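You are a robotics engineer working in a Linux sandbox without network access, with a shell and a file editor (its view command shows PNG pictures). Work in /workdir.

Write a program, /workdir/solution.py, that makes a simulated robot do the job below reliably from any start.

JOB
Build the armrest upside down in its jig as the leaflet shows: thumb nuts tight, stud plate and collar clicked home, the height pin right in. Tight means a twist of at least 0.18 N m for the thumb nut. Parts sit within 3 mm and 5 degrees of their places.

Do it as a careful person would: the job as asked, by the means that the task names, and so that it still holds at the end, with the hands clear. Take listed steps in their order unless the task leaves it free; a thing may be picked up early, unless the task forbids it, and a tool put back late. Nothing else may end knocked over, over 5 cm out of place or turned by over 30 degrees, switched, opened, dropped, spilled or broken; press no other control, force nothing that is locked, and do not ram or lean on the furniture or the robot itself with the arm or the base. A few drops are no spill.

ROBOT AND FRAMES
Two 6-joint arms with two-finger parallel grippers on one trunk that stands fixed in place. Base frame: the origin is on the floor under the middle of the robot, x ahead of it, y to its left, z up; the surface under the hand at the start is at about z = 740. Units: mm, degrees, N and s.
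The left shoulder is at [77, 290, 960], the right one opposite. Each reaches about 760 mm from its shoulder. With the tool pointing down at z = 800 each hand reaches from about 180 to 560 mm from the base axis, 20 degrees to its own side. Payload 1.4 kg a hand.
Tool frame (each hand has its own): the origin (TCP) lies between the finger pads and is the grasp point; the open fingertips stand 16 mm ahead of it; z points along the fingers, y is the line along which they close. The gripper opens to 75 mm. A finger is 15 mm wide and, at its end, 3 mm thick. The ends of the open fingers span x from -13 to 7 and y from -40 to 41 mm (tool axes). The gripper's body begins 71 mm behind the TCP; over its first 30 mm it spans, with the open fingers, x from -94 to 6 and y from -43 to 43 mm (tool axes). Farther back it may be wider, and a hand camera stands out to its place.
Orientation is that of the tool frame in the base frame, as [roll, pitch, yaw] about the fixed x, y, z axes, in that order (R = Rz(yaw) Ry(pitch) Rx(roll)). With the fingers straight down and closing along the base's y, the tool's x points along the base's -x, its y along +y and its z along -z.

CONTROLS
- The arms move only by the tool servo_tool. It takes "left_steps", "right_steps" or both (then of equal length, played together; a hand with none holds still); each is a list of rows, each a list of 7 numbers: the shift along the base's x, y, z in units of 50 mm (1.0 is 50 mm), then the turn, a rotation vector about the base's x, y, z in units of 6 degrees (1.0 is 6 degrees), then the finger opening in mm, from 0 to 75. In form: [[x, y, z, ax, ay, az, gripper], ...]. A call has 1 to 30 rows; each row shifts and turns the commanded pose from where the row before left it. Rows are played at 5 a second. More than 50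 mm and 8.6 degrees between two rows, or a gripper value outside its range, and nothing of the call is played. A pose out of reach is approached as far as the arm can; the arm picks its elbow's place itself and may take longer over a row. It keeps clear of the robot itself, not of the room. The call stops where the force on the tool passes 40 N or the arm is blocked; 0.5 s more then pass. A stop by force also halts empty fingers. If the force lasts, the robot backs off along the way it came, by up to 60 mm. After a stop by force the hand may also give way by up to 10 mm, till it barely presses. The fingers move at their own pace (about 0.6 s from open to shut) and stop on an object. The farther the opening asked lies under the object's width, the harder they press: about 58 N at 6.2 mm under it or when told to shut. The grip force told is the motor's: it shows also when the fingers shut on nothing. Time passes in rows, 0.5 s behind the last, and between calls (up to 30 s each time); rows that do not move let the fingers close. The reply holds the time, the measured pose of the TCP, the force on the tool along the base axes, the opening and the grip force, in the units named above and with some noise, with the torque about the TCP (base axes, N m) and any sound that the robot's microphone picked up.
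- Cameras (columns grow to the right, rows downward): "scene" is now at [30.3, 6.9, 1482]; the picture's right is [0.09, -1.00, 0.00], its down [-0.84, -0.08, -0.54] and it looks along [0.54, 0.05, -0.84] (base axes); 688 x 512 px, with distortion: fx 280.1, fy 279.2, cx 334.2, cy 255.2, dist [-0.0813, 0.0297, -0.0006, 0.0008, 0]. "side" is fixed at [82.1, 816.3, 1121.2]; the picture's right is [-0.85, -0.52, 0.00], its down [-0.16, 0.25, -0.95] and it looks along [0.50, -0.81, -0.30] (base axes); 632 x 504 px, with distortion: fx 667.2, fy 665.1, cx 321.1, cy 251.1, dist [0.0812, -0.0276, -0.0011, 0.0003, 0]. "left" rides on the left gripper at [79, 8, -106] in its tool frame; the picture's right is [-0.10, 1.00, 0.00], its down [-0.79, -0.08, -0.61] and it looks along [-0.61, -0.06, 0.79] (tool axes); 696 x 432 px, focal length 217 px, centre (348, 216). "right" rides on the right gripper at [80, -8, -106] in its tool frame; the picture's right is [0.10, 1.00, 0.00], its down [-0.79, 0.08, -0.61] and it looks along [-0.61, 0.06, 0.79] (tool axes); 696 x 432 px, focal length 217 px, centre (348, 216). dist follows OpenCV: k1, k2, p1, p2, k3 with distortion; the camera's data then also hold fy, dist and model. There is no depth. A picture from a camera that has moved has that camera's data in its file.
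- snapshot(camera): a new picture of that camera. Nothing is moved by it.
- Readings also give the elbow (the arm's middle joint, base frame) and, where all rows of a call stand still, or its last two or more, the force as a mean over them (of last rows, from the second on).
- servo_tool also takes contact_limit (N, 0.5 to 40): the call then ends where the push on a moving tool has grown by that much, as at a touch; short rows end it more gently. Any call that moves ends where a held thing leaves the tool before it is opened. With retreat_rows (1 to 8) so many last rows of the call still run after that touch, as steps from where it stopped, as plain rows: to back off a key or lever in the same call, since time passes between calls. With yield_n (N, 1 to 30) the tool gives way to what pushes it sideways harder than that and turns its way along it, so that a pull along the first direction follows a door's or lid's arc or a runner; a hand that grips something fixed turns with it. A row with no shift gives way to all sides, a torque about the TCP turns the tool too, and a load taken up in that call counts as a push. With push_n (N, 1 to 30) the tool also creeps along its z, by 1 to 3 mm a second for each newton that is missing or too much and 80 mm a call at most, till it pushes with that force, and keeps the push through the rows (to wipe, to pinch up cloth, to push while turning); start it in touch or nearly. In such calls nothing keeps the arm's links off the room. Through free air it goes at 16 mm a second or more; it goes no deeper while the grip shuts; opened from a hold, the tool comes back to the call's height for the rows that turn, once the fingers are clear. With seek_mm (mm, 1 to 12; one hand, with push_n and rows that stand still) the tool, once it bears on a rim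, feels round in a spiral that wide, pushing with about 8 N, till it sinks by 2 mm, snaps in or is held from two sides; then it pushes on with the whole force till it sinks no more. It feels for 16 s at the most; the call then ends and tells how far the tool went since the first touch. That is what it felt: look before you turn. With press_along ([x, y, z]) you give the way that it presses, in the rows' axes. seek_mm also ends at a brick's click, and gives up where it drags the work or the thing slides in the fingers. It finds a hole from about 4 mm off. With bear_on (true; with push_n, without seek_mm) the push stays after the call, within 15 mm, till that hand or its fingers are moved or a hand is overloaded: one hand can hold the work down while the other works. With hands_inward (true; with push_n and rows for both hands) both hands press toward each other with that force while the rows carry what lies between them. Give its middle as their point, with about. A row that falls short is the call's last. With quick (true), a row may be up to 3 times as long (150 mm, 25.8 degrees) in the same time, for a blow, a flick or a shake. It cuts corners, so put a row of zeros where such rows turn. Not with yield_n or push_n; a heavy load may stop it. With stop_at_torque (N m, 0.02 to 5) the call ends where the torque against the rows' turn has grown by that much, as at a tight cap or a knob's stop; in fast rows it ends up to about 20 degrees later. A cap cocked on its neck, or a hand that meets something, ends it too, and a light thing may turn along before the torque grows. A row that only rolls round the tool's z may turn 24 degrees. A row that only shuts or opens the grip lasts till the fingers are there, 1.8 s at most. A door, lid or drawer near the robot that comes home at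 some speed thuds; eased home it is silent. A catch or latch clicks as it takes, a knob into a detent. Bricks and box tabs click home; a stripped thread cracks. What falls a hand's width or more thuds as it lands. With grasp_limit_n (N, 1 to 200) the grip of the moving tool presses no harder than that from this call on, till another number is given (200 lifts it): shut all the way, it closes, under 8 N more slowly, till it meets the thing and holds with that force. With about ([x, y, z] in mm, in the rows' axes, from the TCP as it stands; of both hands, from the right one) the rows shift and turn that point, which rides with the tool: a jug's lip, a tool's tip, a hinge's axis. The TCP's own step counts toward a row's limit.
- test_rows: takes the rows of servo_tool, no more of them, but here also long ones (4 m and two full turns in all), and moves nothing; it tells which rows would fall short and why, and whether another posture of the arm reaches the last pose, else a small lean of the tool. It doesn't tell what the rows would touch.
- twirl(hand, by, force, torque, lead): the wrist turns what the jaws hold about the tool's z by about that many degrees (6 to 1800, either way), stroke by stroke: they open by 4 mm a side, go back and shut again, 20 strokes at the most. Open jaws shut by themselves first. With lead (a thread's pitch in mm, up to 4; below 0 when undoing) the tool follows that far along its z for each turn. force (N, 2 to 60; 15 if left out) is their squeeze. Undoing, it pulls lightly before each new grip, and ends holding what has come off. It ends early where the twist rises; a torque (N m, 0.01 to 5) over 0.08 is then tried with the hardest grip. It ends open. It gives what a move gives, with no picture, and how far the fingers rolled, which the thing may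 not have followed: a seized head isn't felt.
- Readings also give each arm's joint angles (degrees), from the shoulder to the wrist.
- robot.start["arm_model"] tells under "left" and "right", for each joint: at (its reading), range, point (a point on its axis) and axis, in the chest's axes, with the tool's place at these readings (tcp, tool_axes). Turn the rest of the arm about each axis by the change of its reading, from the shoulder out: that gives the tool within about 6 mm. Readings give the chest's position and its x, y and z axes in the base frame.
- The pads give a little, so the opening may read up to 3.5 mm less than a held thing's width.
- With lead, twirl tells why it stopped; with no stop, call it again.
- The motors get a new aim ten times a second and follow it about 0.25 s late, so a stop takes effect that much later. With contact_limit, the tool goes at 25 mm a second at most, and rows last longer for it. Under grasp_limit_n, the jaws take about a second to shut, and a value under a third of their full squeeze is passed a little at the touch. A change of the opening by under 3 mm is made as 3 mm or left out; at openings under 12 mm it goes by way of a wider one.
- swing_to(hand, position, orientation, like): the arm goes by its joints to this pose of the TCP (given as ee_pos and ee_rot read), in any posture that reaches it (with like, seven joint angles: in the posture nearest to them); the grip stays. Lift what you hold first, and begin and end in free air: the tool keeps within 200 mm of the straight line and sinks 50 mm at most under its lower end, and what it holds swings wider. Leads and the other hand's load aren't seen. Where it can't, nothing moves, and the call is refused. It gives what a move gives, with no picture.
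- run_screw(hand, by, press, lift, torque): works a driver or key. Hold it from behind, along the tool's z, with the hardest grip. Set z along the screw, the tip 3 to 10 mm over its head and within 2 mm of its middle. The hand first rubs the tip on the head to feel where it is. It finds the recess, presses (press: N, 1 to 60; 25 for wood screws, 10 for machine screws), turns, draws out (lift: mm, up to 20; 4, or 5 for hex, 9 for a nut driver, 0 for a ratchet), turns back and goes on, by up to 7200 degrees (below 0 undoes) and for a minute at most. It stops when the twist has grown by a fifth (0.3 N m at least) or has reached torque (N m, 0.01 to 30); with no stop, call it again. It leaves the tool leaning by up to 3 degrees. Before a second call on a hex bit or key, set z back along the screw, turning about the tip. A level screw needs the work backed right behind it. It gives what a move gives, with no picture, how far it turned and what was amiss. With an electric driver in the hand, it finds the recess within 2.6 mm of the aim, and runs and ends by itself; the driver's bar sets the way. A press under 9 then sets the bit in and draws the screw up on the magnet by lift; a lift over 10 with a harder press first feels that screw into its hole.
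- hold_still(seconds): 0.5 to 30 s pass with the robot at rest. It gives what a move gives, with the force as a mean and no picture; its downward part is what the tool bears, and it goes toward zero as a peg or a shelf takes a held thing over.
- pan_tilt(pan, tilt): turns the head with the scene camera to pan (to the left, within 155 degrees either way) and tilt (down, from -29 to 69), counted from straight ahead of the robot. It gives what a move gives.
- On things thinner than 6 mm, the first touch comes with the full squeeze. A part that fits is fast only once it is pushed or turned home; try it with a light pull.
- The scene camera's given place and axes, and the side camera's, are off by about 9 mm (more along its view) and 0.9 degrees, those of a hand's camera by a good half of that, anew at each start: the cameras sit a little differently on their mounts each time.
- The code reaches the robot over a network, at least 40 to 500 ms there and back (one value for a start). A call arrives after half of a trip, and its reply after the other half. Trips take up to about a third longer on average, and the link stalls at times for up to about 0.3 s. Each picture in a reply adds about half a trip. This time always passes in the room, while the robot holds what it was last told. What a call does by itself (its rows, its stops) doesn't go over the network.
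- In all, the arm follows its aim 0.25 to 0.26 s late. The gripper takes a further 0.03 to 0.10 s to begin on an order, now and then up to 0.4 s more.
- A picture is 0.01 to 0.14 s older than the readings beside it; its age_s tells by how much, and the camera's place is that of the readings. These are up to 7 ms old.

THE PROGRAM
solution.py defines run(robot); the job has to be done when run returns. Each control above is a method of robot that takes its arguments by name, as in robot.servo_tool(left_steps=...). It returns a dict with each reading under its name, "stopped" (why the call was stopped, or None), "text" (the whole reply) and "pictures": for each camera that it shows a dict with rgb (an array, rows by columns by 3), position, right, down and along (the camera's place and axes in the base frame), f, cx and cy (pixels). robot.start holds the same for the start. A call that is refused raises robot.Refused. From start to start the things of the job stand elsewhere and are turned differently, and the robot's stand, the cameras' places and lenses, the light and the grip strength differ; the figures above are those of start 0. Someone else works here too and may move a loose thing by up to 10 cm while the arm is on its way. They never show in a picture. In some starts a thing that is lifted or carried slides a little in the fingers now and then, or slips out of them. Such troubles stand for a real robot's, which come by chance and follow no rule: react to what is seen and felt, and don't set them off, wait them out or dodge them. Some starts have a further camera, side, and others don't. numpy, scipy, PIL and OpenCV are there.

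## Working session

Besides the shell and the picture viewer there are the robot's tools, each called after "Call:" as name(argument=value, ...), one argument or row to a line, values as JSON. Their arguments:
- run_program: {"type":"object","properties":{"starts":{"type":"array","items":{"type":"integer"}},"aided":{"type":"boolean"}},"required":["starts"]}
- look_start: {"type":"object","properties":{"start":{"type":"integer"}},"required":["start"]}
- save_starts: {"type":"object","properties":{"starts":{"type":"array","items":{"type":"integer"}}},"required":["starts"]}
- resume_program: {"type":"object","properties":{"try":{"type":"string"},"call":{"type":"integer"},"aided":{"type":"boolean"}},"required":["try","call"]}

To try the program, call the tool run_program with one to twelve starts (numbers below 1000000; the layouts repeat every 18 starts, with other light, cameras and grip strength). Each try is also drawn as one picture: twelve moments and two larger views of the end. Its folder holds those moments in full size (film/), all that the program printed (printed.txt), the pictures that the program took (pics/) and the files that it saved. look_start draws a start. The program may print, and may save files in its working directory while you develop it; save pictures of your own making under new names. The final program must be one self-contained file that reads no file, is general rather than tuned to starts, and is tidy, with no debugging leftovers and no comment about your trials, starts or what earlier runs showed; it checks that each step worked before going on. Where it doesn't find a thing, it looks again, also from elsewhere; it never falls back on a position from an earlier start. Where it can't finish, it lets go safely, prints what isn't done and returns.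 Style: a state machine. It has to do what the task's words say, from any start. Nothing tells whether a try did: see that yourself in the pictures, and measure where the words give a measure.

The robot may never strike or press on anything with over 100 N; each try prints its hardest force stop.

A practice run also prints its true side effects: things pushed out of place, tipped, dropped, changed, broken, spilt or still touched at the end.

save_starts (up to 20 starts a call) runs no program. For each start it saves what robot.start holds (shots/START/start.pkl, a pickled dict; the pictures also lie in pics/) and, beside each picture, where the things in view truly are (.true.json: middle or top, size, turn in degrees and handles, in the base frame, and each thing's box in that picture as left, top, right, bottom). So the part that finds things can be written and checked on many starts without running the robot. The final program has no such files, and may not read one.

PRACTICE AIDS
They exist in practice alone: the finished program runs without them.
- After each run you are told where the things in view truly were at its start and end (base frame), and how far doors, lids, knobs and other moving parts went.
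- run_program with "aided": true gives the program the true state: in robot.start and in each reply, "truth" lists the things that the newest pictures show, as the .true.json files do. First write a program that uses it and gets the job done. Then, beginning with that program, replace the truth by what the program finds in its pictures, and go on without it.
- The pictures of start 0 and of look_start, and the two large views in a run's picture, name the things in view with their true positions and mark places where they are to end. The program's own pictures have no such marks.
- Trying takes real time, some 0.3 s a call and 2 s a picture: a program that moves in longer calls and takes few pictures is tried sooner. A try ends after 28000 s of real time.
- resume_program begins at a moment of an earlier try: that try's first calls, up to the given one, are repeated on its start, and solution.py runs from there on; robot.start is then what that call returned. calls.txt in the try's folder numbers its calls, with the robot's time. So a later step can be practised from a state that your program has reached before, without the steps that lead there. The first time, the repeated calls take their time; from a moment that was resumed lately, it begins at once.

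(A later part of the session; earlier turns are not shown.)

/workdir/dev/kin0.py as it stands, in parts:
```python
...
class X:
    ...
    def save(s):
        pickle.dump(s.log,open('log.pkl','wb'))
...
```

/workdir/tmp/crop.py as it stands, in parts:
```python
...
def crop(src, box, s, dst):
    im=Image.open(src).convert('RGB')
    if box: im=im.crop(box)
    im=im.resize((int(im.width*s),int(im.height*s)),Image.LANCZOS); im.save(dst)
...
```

Call:
run_program(
  starts=[0,2,15],
  aided=true,
)

```text
start 0: the program ran to its end; ended at 112 s after 105 calls; force stops 0; side effects: none; picture: runs/006_start0/film.png
truly, at the start (base frame, mm): arm pad middle [615.0, 75.0, 753.0], turned 73.0 degrees; glide strip middle [608.0, 325.0, 760.0], turned -91.0 degrees; arm column middle [517.0, 351.0, 796.0], turned -119.0 degrees; spacer middle [582.0, -268.0, 752.0], turned -125.0 degrees; slide liner middle [396.0, -79.0, 760.0], turned -33.0 degrees; spacer middle [620.0, -169.0, 752.0], turned -123.0 degrees; slide liner middle [547.0, -176.0, 768.0], turned -26.0 degrees; seat bracket middle [551.0, -325.0, 767.0], turned -8.0 degrees; height pin middle [593.0, -225.0, 770.0], turned -90.0 degrees; stud plate middle [417.0, 357.0, 767.0], turned -94.0 degrees; thumb nut middle [453.0, -124.0, 761.0], turned -2.0 degrees; thumb nut middle [413.0, -325.0, 760.0], turned -90.0 degrees; column collar middle [465.0, -278.0, 759.0], turned -89.0 degrees
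truly, at the end (base frame, mm): arm pad middle [615.0, 75.0, 753.0], turned 73.0 degrees; glide strip middle [608.0, 325.0, 760.0], turned -91.0 degrees; arm column middle [517.0, 351.0, 796.0], turned -119.0 degrees; spacer middle [582.0, -268.0, 752.0], turned -125.0 degrees; slide liner middle [396.0, -79.0, 760.0], turned -33.0 degrees; spacer middle [620.0, -169.0, 752.0], turned -123.0 degrees; slide liner middle [547.0, -176.0, 768.0], turned -26.0 degrees; seat bracket middle [551.0, -325.0, 767.0], turned -8.0 degrees; height pin middle [593.0, -225.0, 770.0], turned -90.0 degrees; stud plate middle [417.0, 357.0, 767.0], turned -94.0 degrees; thumb nut middle [453.0, -124.0, 761.0], turned -2.0 degrees; thumb nut middle [413.0, -325.0, 760.0], turned -90.0 degrees; column collar middle [465.0, -278.0, 759.0], turned -89.0 degrees; lever paddle middle [473.0, 624.0, 768.0], turned 90.0 degrees; height lever middle [413.0, 645.0, 771.0], turned 180.0 degrees; spring guide middle [543.0, 550.0, 756.0], turned -90.0 degrees
left arm pad 3 14
left glide strip 3 25
left arm column 0 27
left stud plate 3 37
left jig 2 43
right spacer 0 48
right slide liner 3 56
right spacer 2 63
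right slide liner 3 69
right seat bracket 1 73
right height pin 3 81
right thumb nut 2 86
right thumb nut 2 90
right column collar 3 102
right jig 2 108
right jig 2 115

start 2: the program ran to its end; ended at 110 s after 97 calls; force stops 0; side effects: none; picture: runs/006_start2/film.png
truly, at the start (base frame, mm): arm pad middle [303.0, -114.0, 753.0], turned 49.0 degrees; glide strip middle [608.0, 275.0, 760.0], turned -91.0 degrees; arm column middle [502.0, 278.0, 796.0], turned -93.0 degrees; spacer middle [531.0, -288.0, 752.0], turned -164.0 degrees; slide liner middle [497.0, -209.0, 768.0], turned 142.0 degrees; spacer middle [548.0, -222.0, 752.0], turned 81.0 degrees; slide liner middle [609.0, -206.0, 768.0], turned 77.0 degrees; seat bracket middle [567.0, -57.0, 753.0], turned -101.0 degrees; height pin middle [593.0, -275.0, 770.0], turned -90.0 degrees; stud plate middle [439.0, 272.0, 772.0], turned -93.0 degrees; thumb nut middle [413.0, -315.0, 760.0], turned -90.0 degrees; thumb nut middle [413.0, -375.0, 760.0], turned -90.0 degrees; column collar middle [471.0, -283.0, 759.0], turned -114.0 degrees
truly, at the end (base frame, mm): arm pad middle [303.0, -114.0, 753.0], turned 49.0 degrees; glide strip middle [608.0, 275.0, 760.0], turned -91.0 degrees; arm column middle [502.0, 278.0, 796.0], turned -93.0 degrees; spacer middle [531.0, -288.0, 752.0], turned -164.0 degrees; slide liner middle [497.0, -209.0, 768.0], turned 142.0 degrees; spacer middle [548.0, -222.0, 752.0], turned 81.0 degrees; slide liner middle [609.0, -206.0, 768.0], turned 77.0 degrees; seat bracket middle [567.0, -57.0, 753.0], turned -101.0 degrees; height pin middle [593.0, -275.0, 770.0], turned -90.0 degrees; stud plate middle [439.0, 272.0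, 772.0], turned -93.0 degrees; thumb nut middle [413.0, -315.0, 760.0], turned -90.0 degrees; thumb nut middle [413.0, -375.0, 760.0], turned -90.0 degrees; column collar middle [471.0, -283.0, 759.0], turned -114.0 degrees; height lever middle [413.0, 595.0, 771.0], turned 180.0 degrees; lever paddle middle [473.0, 574.0, 768.0], turned 90.0 degrees; spring guide middle [543.0, 500.0, 756.0], turned -90.0 degrees
left glide strip 3 15
left arm column 0 17
left stud plate 0 18
left jig 2 26
STOP None ["right hand out of reach, approached as far as the arm can: row 6 (row 6: the arm would meet the robot's body; short by 2.0 mm and 7.0 degrees)"]
STOP None ["right hand out of reach, approached as far as the arm can: row 1 (row 1: the arm would meet the robot's body; short by 5.0 mm and 7.0 degrees)"]
right arm pad 3 37
right spacer 2 42
right slide liner 3 49
right spacer 2 54
right slide liner 3 63
right seat bracket 0 64
right height pin 3 71
right thumb nut 2 76
right thumb nut 2 84
right column collar 3 92
right jig 2 99
right jig 2 109

start 15: the program ran to its end; ended at 134 s after 111 calls; force stops 0; side effects: none; picture: runs/006_start15/film.png
truly, at the start (base frame, mm): arm pad middle [373.0, 33.0, 753.0], turned -132.0 degrees; glide strip middle [658.0, 275.0, 760.0], turned -91.0 degrees; arm column middle [592.0, 276.0, 796.0], turned -92.0 degrees; spacer middle [629.0, -210.0, 752.0], turned 63.0 degrees; slide liner middle [542.0, -152.0, 760.0], turned -107.0 degrees; spacer middle [460.0, -271.0, 752.0], turned -80.0 degrees; slide liner middle [519.0, -229.0, 768.0], turned -47.0 degrees; seat bracket middle [453.0, -113.0, 751.0], turned 17.0 degrees; height pin middle [643.0, -275.0, 770.0], turned -90.0 degrees;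 stud plate middle [500.0, 275.0, 772.0], turned -82.0 degrees; thumb nut middle [415.0, -348.0, 752.0], turned -109.0 degrees; thumb nut middle [463.0, -375.0, 760.0], turned -90.0 degrees; column collar middle [545.0, -302.0, 759.0], turned -101.0 degrees; height lever middle [463.0, 595.0, 771.0], turned 180.0 degrees; spring guide middle [593.0, 500.0, 756.0], turned -90.0 degrees; pin cap middle [527.0, 652.0, 768.0], turned -170.0 degrees
truly, at the end (base frame, mm): arm pad middle [321.0, -12.0, 753.0], turned -133.0 degrees; glide strip middle [658.0, 275.0, 760.0], turned -91.0 degrees; arm column middle [592.0, 276.0, 796.0], turned -92.0 degrees; spacer middle [629.0, -210.0, 752.0], turned 63.0 degrees; slide liner middle [542.0, -152.0, 760.0], turned -107.0 degrees; spacer middle [460.0, -271.0, 752.0], turned -80.0 degrees; slide liner middle [519.0, -229.0, 768.0], turned -47.0 degrees; seat bracket middle [453.0, -113.0, 751.0], turned 17.0 degrees; height pin middle [643.0, -275.0, 770.0], turned -90.0 degrees; stud plate middle [500.0, 275.0, 772.0], turned -82.0 degrees; thumb nut middle [415.0, -348.0, 752.0], turned -109.0 degrees; thumb nut middle [463.0, -375.0, 760.0], turned -90.0 degrees; column collar middle [545.0, -302.0, 759.0], turned -101.0 degrees; height lever middle [463.0, 595.0, 771.0], turned 180.0 degrees; lever paddle middle [523.0, 574.0, 768.0], turned 90.0 degrees; spring guide middle [593.0, 500.0, 756.0], turned -90.0 degrees
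left arm pad 3 15
left glide strip 1 22
left arm column 0 23
left stud plate 3 35
left jig 2 44
right spacer 2 57
right slide liner 3 64
right spacer 2 70
right slide liner 3 81
right seat bracket 0 83
right height pin 3 96
right thumb nut 2 102
right thumb nut 2 107
right column collar 3 115
right jig 2 126
right jig 2 135
```

```bash
cd /workdir/runs; ls -lt --time-style=full-iso . | head -5; for d in $(ls -d 00[678]*); do echo $d; stat -c '%y' $d/solution.py $d/printed.txt; cat $d/printed.txt | tr '\n' ';'; done
```

```text
total 24
drwxr-xr-x 4 agent agent 4096 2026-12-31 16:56:18.149663280 +0000 006_start15
drwxr-xr-x 4 agent agent 4096 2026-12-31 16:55:56.685662375 +0000 006_start0
drwxr-xr-x 4 agent agent 4096 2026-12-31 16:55:52.085662181 +0000 006_start2
drwxr-xr-x 4 agent agent 4096 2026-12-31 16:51:59.213652359 +0000 005_start0
006_start0
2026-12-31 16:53:40.178897498 +0000
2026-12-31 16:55:35.741661491 +0000
left arm pad 3 14;left glide strip 3 25;left arm column 0 27;left stud plate 3 37;left jig 2 43;right spacer 0 48;right slide liner 3 56;right spacer 2 63;right slide liner 3 69;right seat bracket 1 73;right height pin 3 81;right thumb nut 2 86;right thumb nut 2 90;right column collar 3 102;right jig 2 108;right jig 2 115;006_start15
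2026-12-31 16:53:41.011804104 +0000
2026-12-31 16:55:56.357662361 +0000
left arm pad 3 15;left glide strip 1 22;left arm column 0 23;left stud plate 3 35;left jig 2 44;right spacer 2 57;right slide liner 3 64;right spacer 2 70;right slide liner 3 81;right seat bracket 0 83;right height pin 3 96;right thumb nut 2 102;right thumb nut 2 107;right column collar 3 115;right jig 2 126;right jig 2 135;006_start2
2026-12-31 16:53:40.717520774 +0000
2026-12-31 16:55:30.537661272 +0000
left glide strip 3 15;left arm column 0 17;left stud plate 0 18;left jig 2 26;STOP None ["right hand out of reach, approached as far as the arm can: row 6 (row 6: the arm would meet the robot's body; short by 2.0 mm and 7.0 degrees)"];STOP None ["right hand out of reach, approached as far as the arm can: row 1 (row 1: the arm would meet the robot's body; short by 5.0 mm and 7.0 degrees)"];right arm pad 3 37;right spacer 2 42;right slide liner 3 49;right spacer 2 54;right slide liner 3 63;right seat bracket 0 64;right height pin 3 71;right thumb nut 2 76;right thumb nut 2 84;right column collar 3 92;right jig 2 99;right jig 2 109;
```

```bash
cd /workdir; cat > dev/ds.py <<'E'
import pickle,sys,numpy as np
sys.path.insert(0,'/workdir/tmp'); sys.path.insert(0,'/workdir/dev')
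from PIL import Image, ImageDraw
def load(r): return pickle.load(open(f'/workdir/runs/{r}/log.pkl','rb'))
def sheet(items,cols,dst,s=1,box=None,gamma=1):
    ims=[]
    for name,a in items:
        if gamma!=1: a=(255*(a/255.)**gamma).astype(np.uint8)
        im=Image.fromarray(a)
        if box: im=im.crop(box)
        if s!=1: im=im.resize((int(im.width*s),int(im.height*s)),Image.BICUBIC)
        ImageDraw.Draw(im).text((2,2),str(name),fill=(255,0,0)); ims.append(im)
    W=max(i.width for i in ims);H=max(i.height for i in ims)
    m=Image.new('RGB',(W*cols,H*((len(ims)+cols-1)//cols)))
    for i,im in enumerate(ims): m.paste(im,((i%cols)*W,(i//cols)*H))
    m.save(dst)
E
python3 -c "
import sys; sys.path.insert(0,'dev')
from ds import *
L=load('006_start0')
print([(i,l['tag']) for i,l in enumerate(L)])
sheet([(i,l['pic']['rgb']) for i,l in enumerate(L) if l['cam']=='right' and l['tag'] not in ('grip','home')][:20],4,'tmp/a.png',box=(100,0,600,280),gamma=.8)"
```

```text
[(0, 'home'), (1, 'home'), (2, 'home'), (3, 'arm pad'), (4, 'arm pad'), (5, 'arm pad'), (6, 'glide strip'), (7, 'glide strip'), (8, 'glide strip'), (9, 'stud plate'), (10, 'stud plate'), (11, 'stud plate'), (12, 'jig'), (13, 'jig'), (14, 'slide liner'), (15, 'slide liner'), (16, 'slide liner'), (17, 'spacer'), (18, 'spacer'), (19, 'slide liner'), (20, 'slide liner'), (21, 'slide liner'), (22, 'seat bracket'), (23, 'height pin'), (24, 'height pin'), (25, 'height pin'), (26, 'thumb nut'), (27, 'thumb nut'), (28, 'thumb nut'), (29, 'thumb nut'), (30, 'column collar'), (31, 'column collar'), (32, 'column collar'), (33, 'jig'), (34, 'jig'), (35, 'jig'), (36, 'jig'), (37, 'grip'), (38, 'grip'), (39, 'grip'), (40, 'grip'), (41, 'grip'), (42, 'grip'), (43, 'grip'), (44, 'grip')]
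```

View /workdir/tmp/a.png

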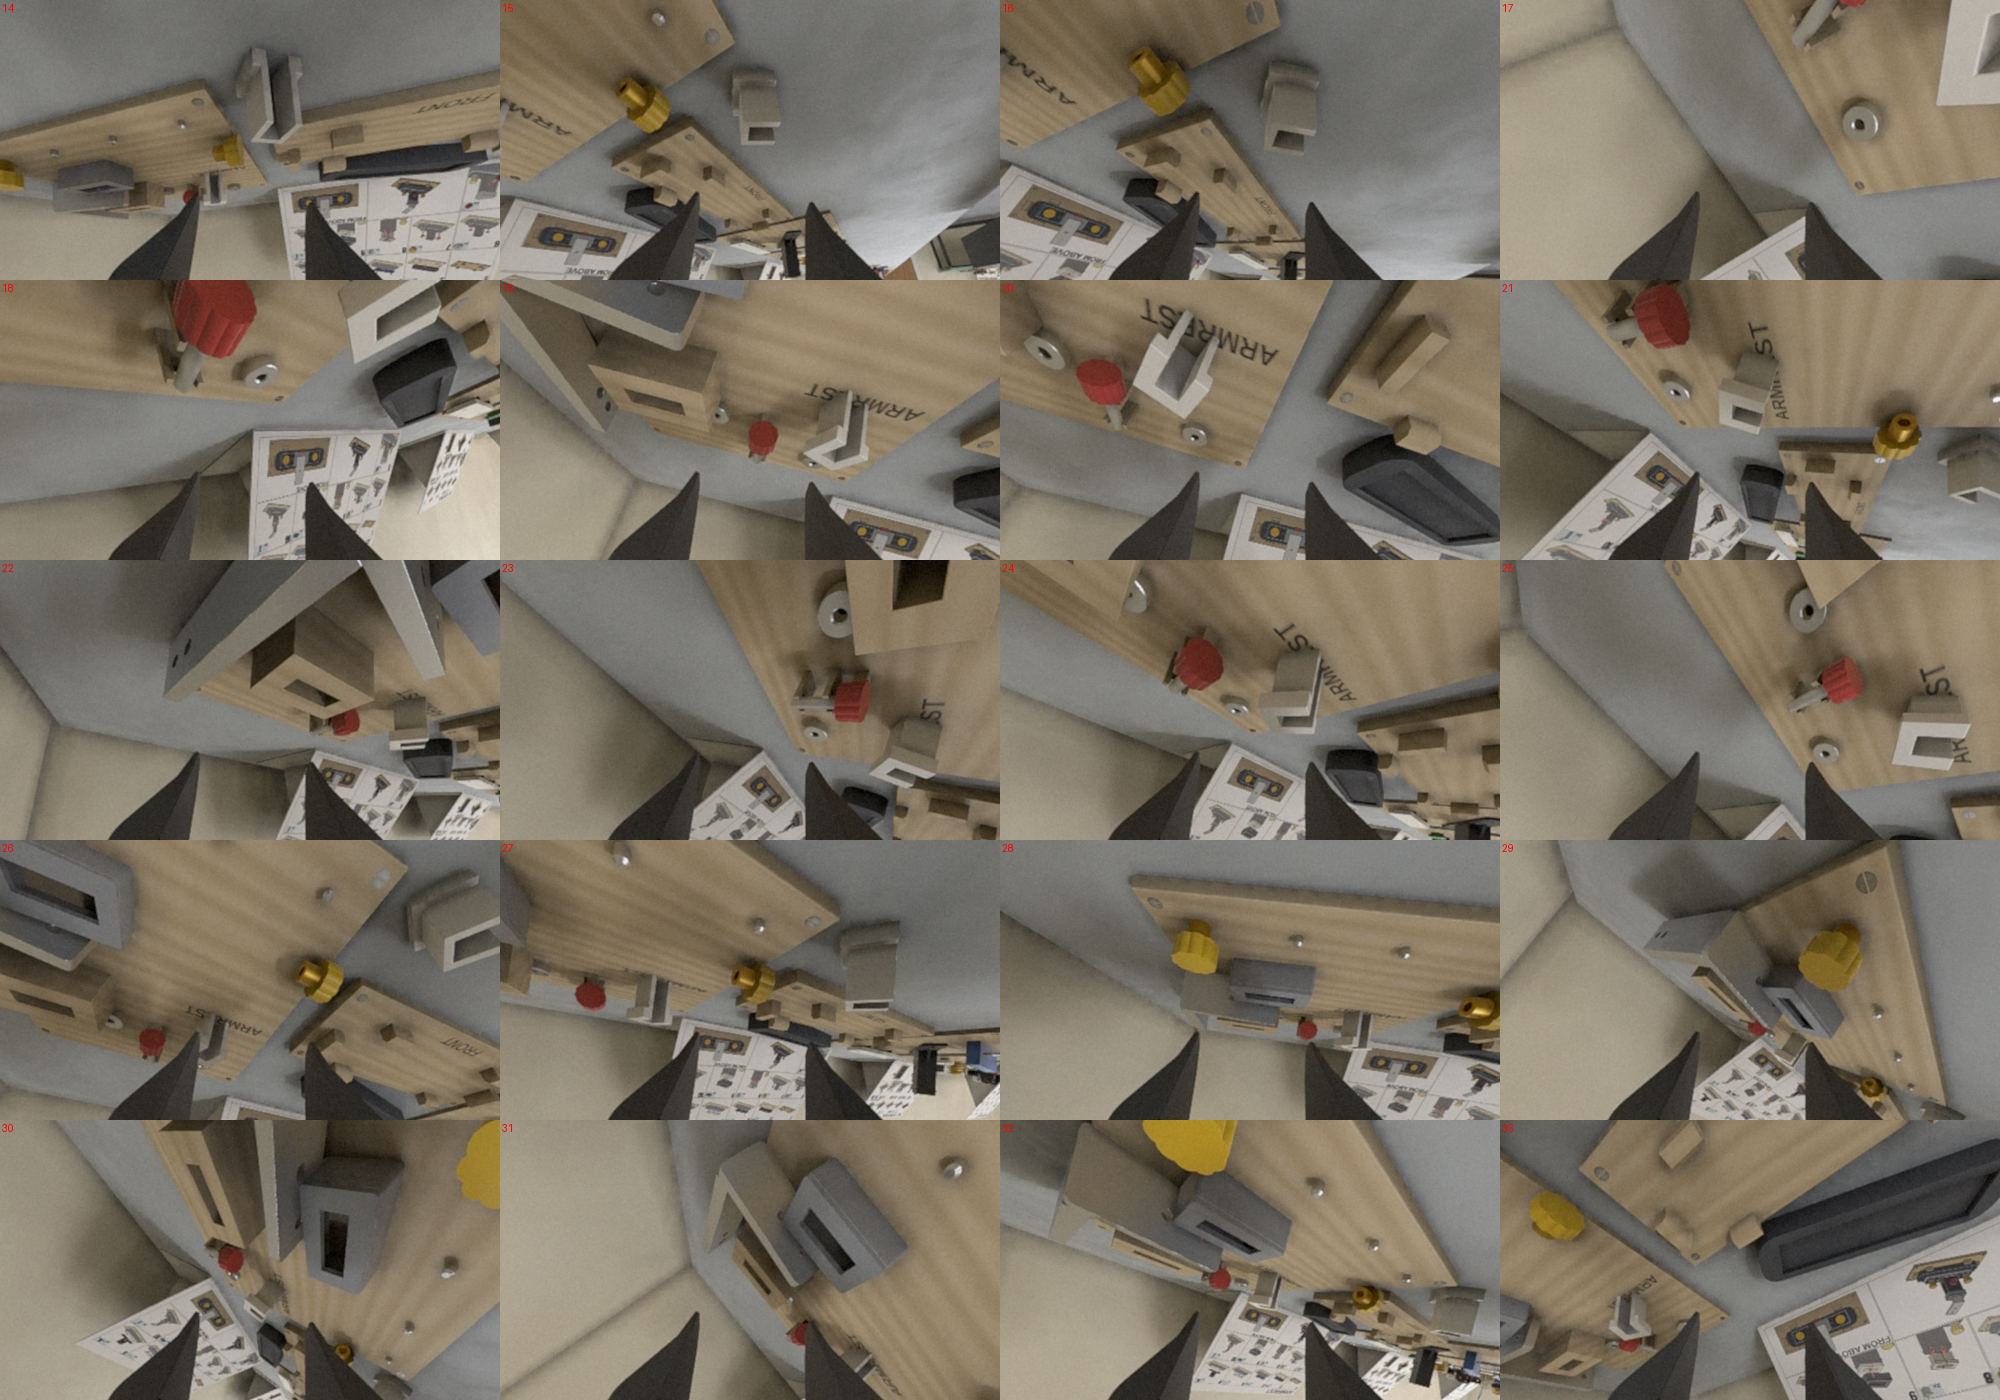

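```bash
cd /workdir
python3 - <<'E'
import sys; sys.path.insert(0,'dev')
from ds import *
import cv2
def ortho(p,z,x0,x1,y0,y1,s):
    X,Y=np.meshgrid(np.arange(x1,x0,-1/s),np.arange(y1,y0,-1/s),indexing='ij')
    P=np.stack([X,Y,np.full_like(X,z)],-1)-p['position']
    c=P@np.c_[p['right'],p['down'],p['along']]
    u,v=c[...,0]/c[...,2],c[...,1]/c[...,2]
    if 'dist' in p:
        k1,k2,p1,p2,_=p['dist']; r=u*u+v*v; f=1+k1*r+k2*r*r
        u,v=u*f+2*p1*u*v+p2*(r+2*u*u),v*f+p1*(r+2*v*v)+2*p2*u*v
    im=cv2.remap(p['rgb'],(u*p['f']+p['cx']-.5).astype('f4'),(v*p.get('fy',p['f'])+p['cy']-.5).astype('f4'),cv2.INTER_CUBIC)
    for y in range(y0,y1+1,50):
        cv2.line(im,(int((y1-y)*s),0),(int((y1-y)*s),8),(255,0,0)); cv2.putText(im,str(y),(int((y1-y)*s),20),0,.35,(255,0,0))
    for x in range(x0,x1+1,50):
        cv2.line(im,(0,int((x1-x)*s)),(8,int((x1-x)*s)),(255,0,0)); cv2.putText(im,str(x),(10,int((x1-x)*s)),0,.35,(255,0,0))
    return im
sheet([(r,ortho(load(r)[0]['pic'],748,200,800,-600,550,1.3)) for r in ('006_start2','006_start15')],1,'tmp/a.png')
E
```

```text
(no output)
```

View /workdir/tmp/a.png

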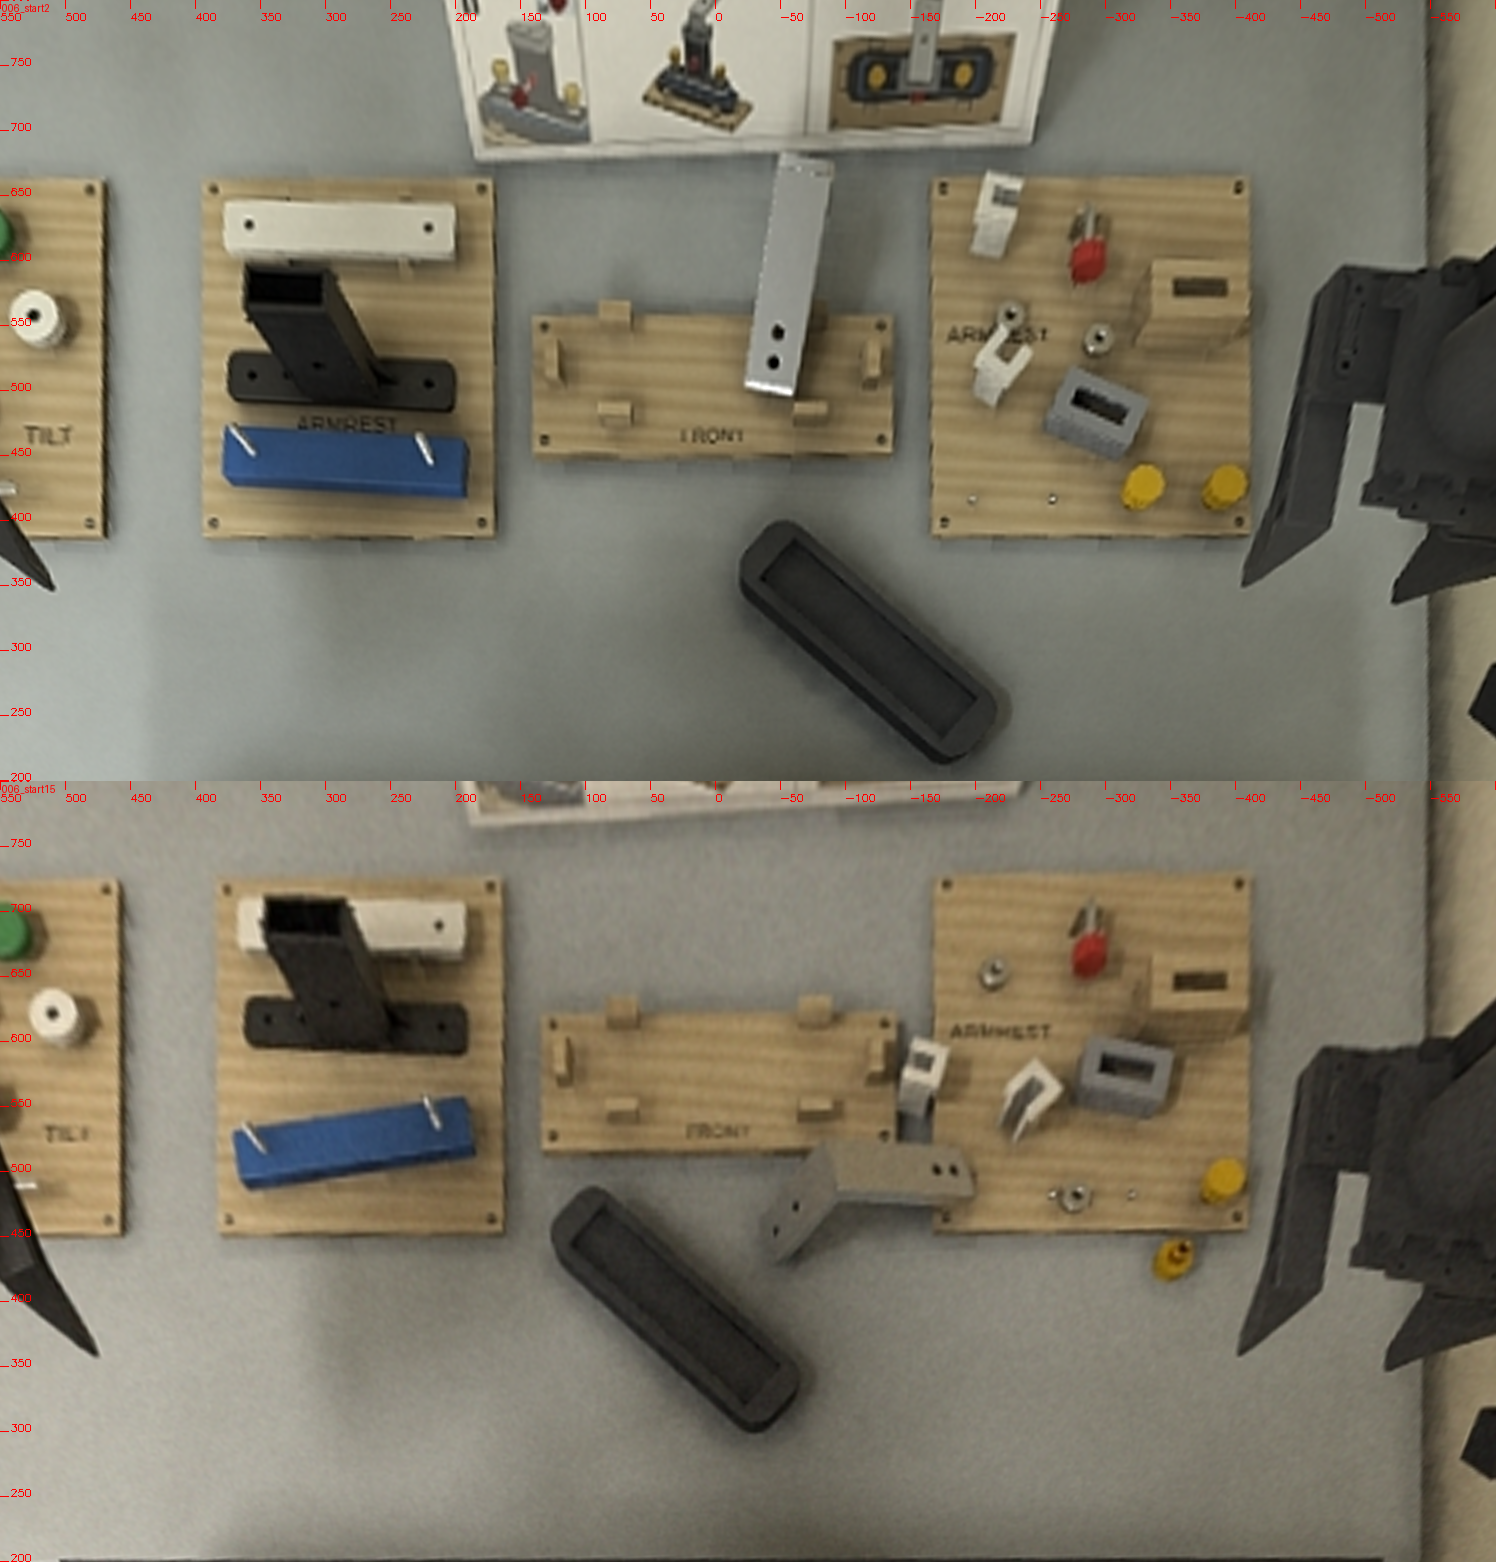

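```bash
cd /workdir; python3 -c "
import sys; sys.path.insert(0,'dev')
from ds import *
it=[]
for r in ('006_start0','006_start2','006_start15'):
    L=load(r)
    it+=[(r[9:]+':%d'%i,l['pic']['rgb']) for i,l in enumerate(L) if l['cam']=='left' and l['tag'] not in ('grip','home')]
print(len(it))
sheet(it[:24],4,'tmp/a.png',box=(100,0,600,270),gamma=.65)"
```

```text
25
```

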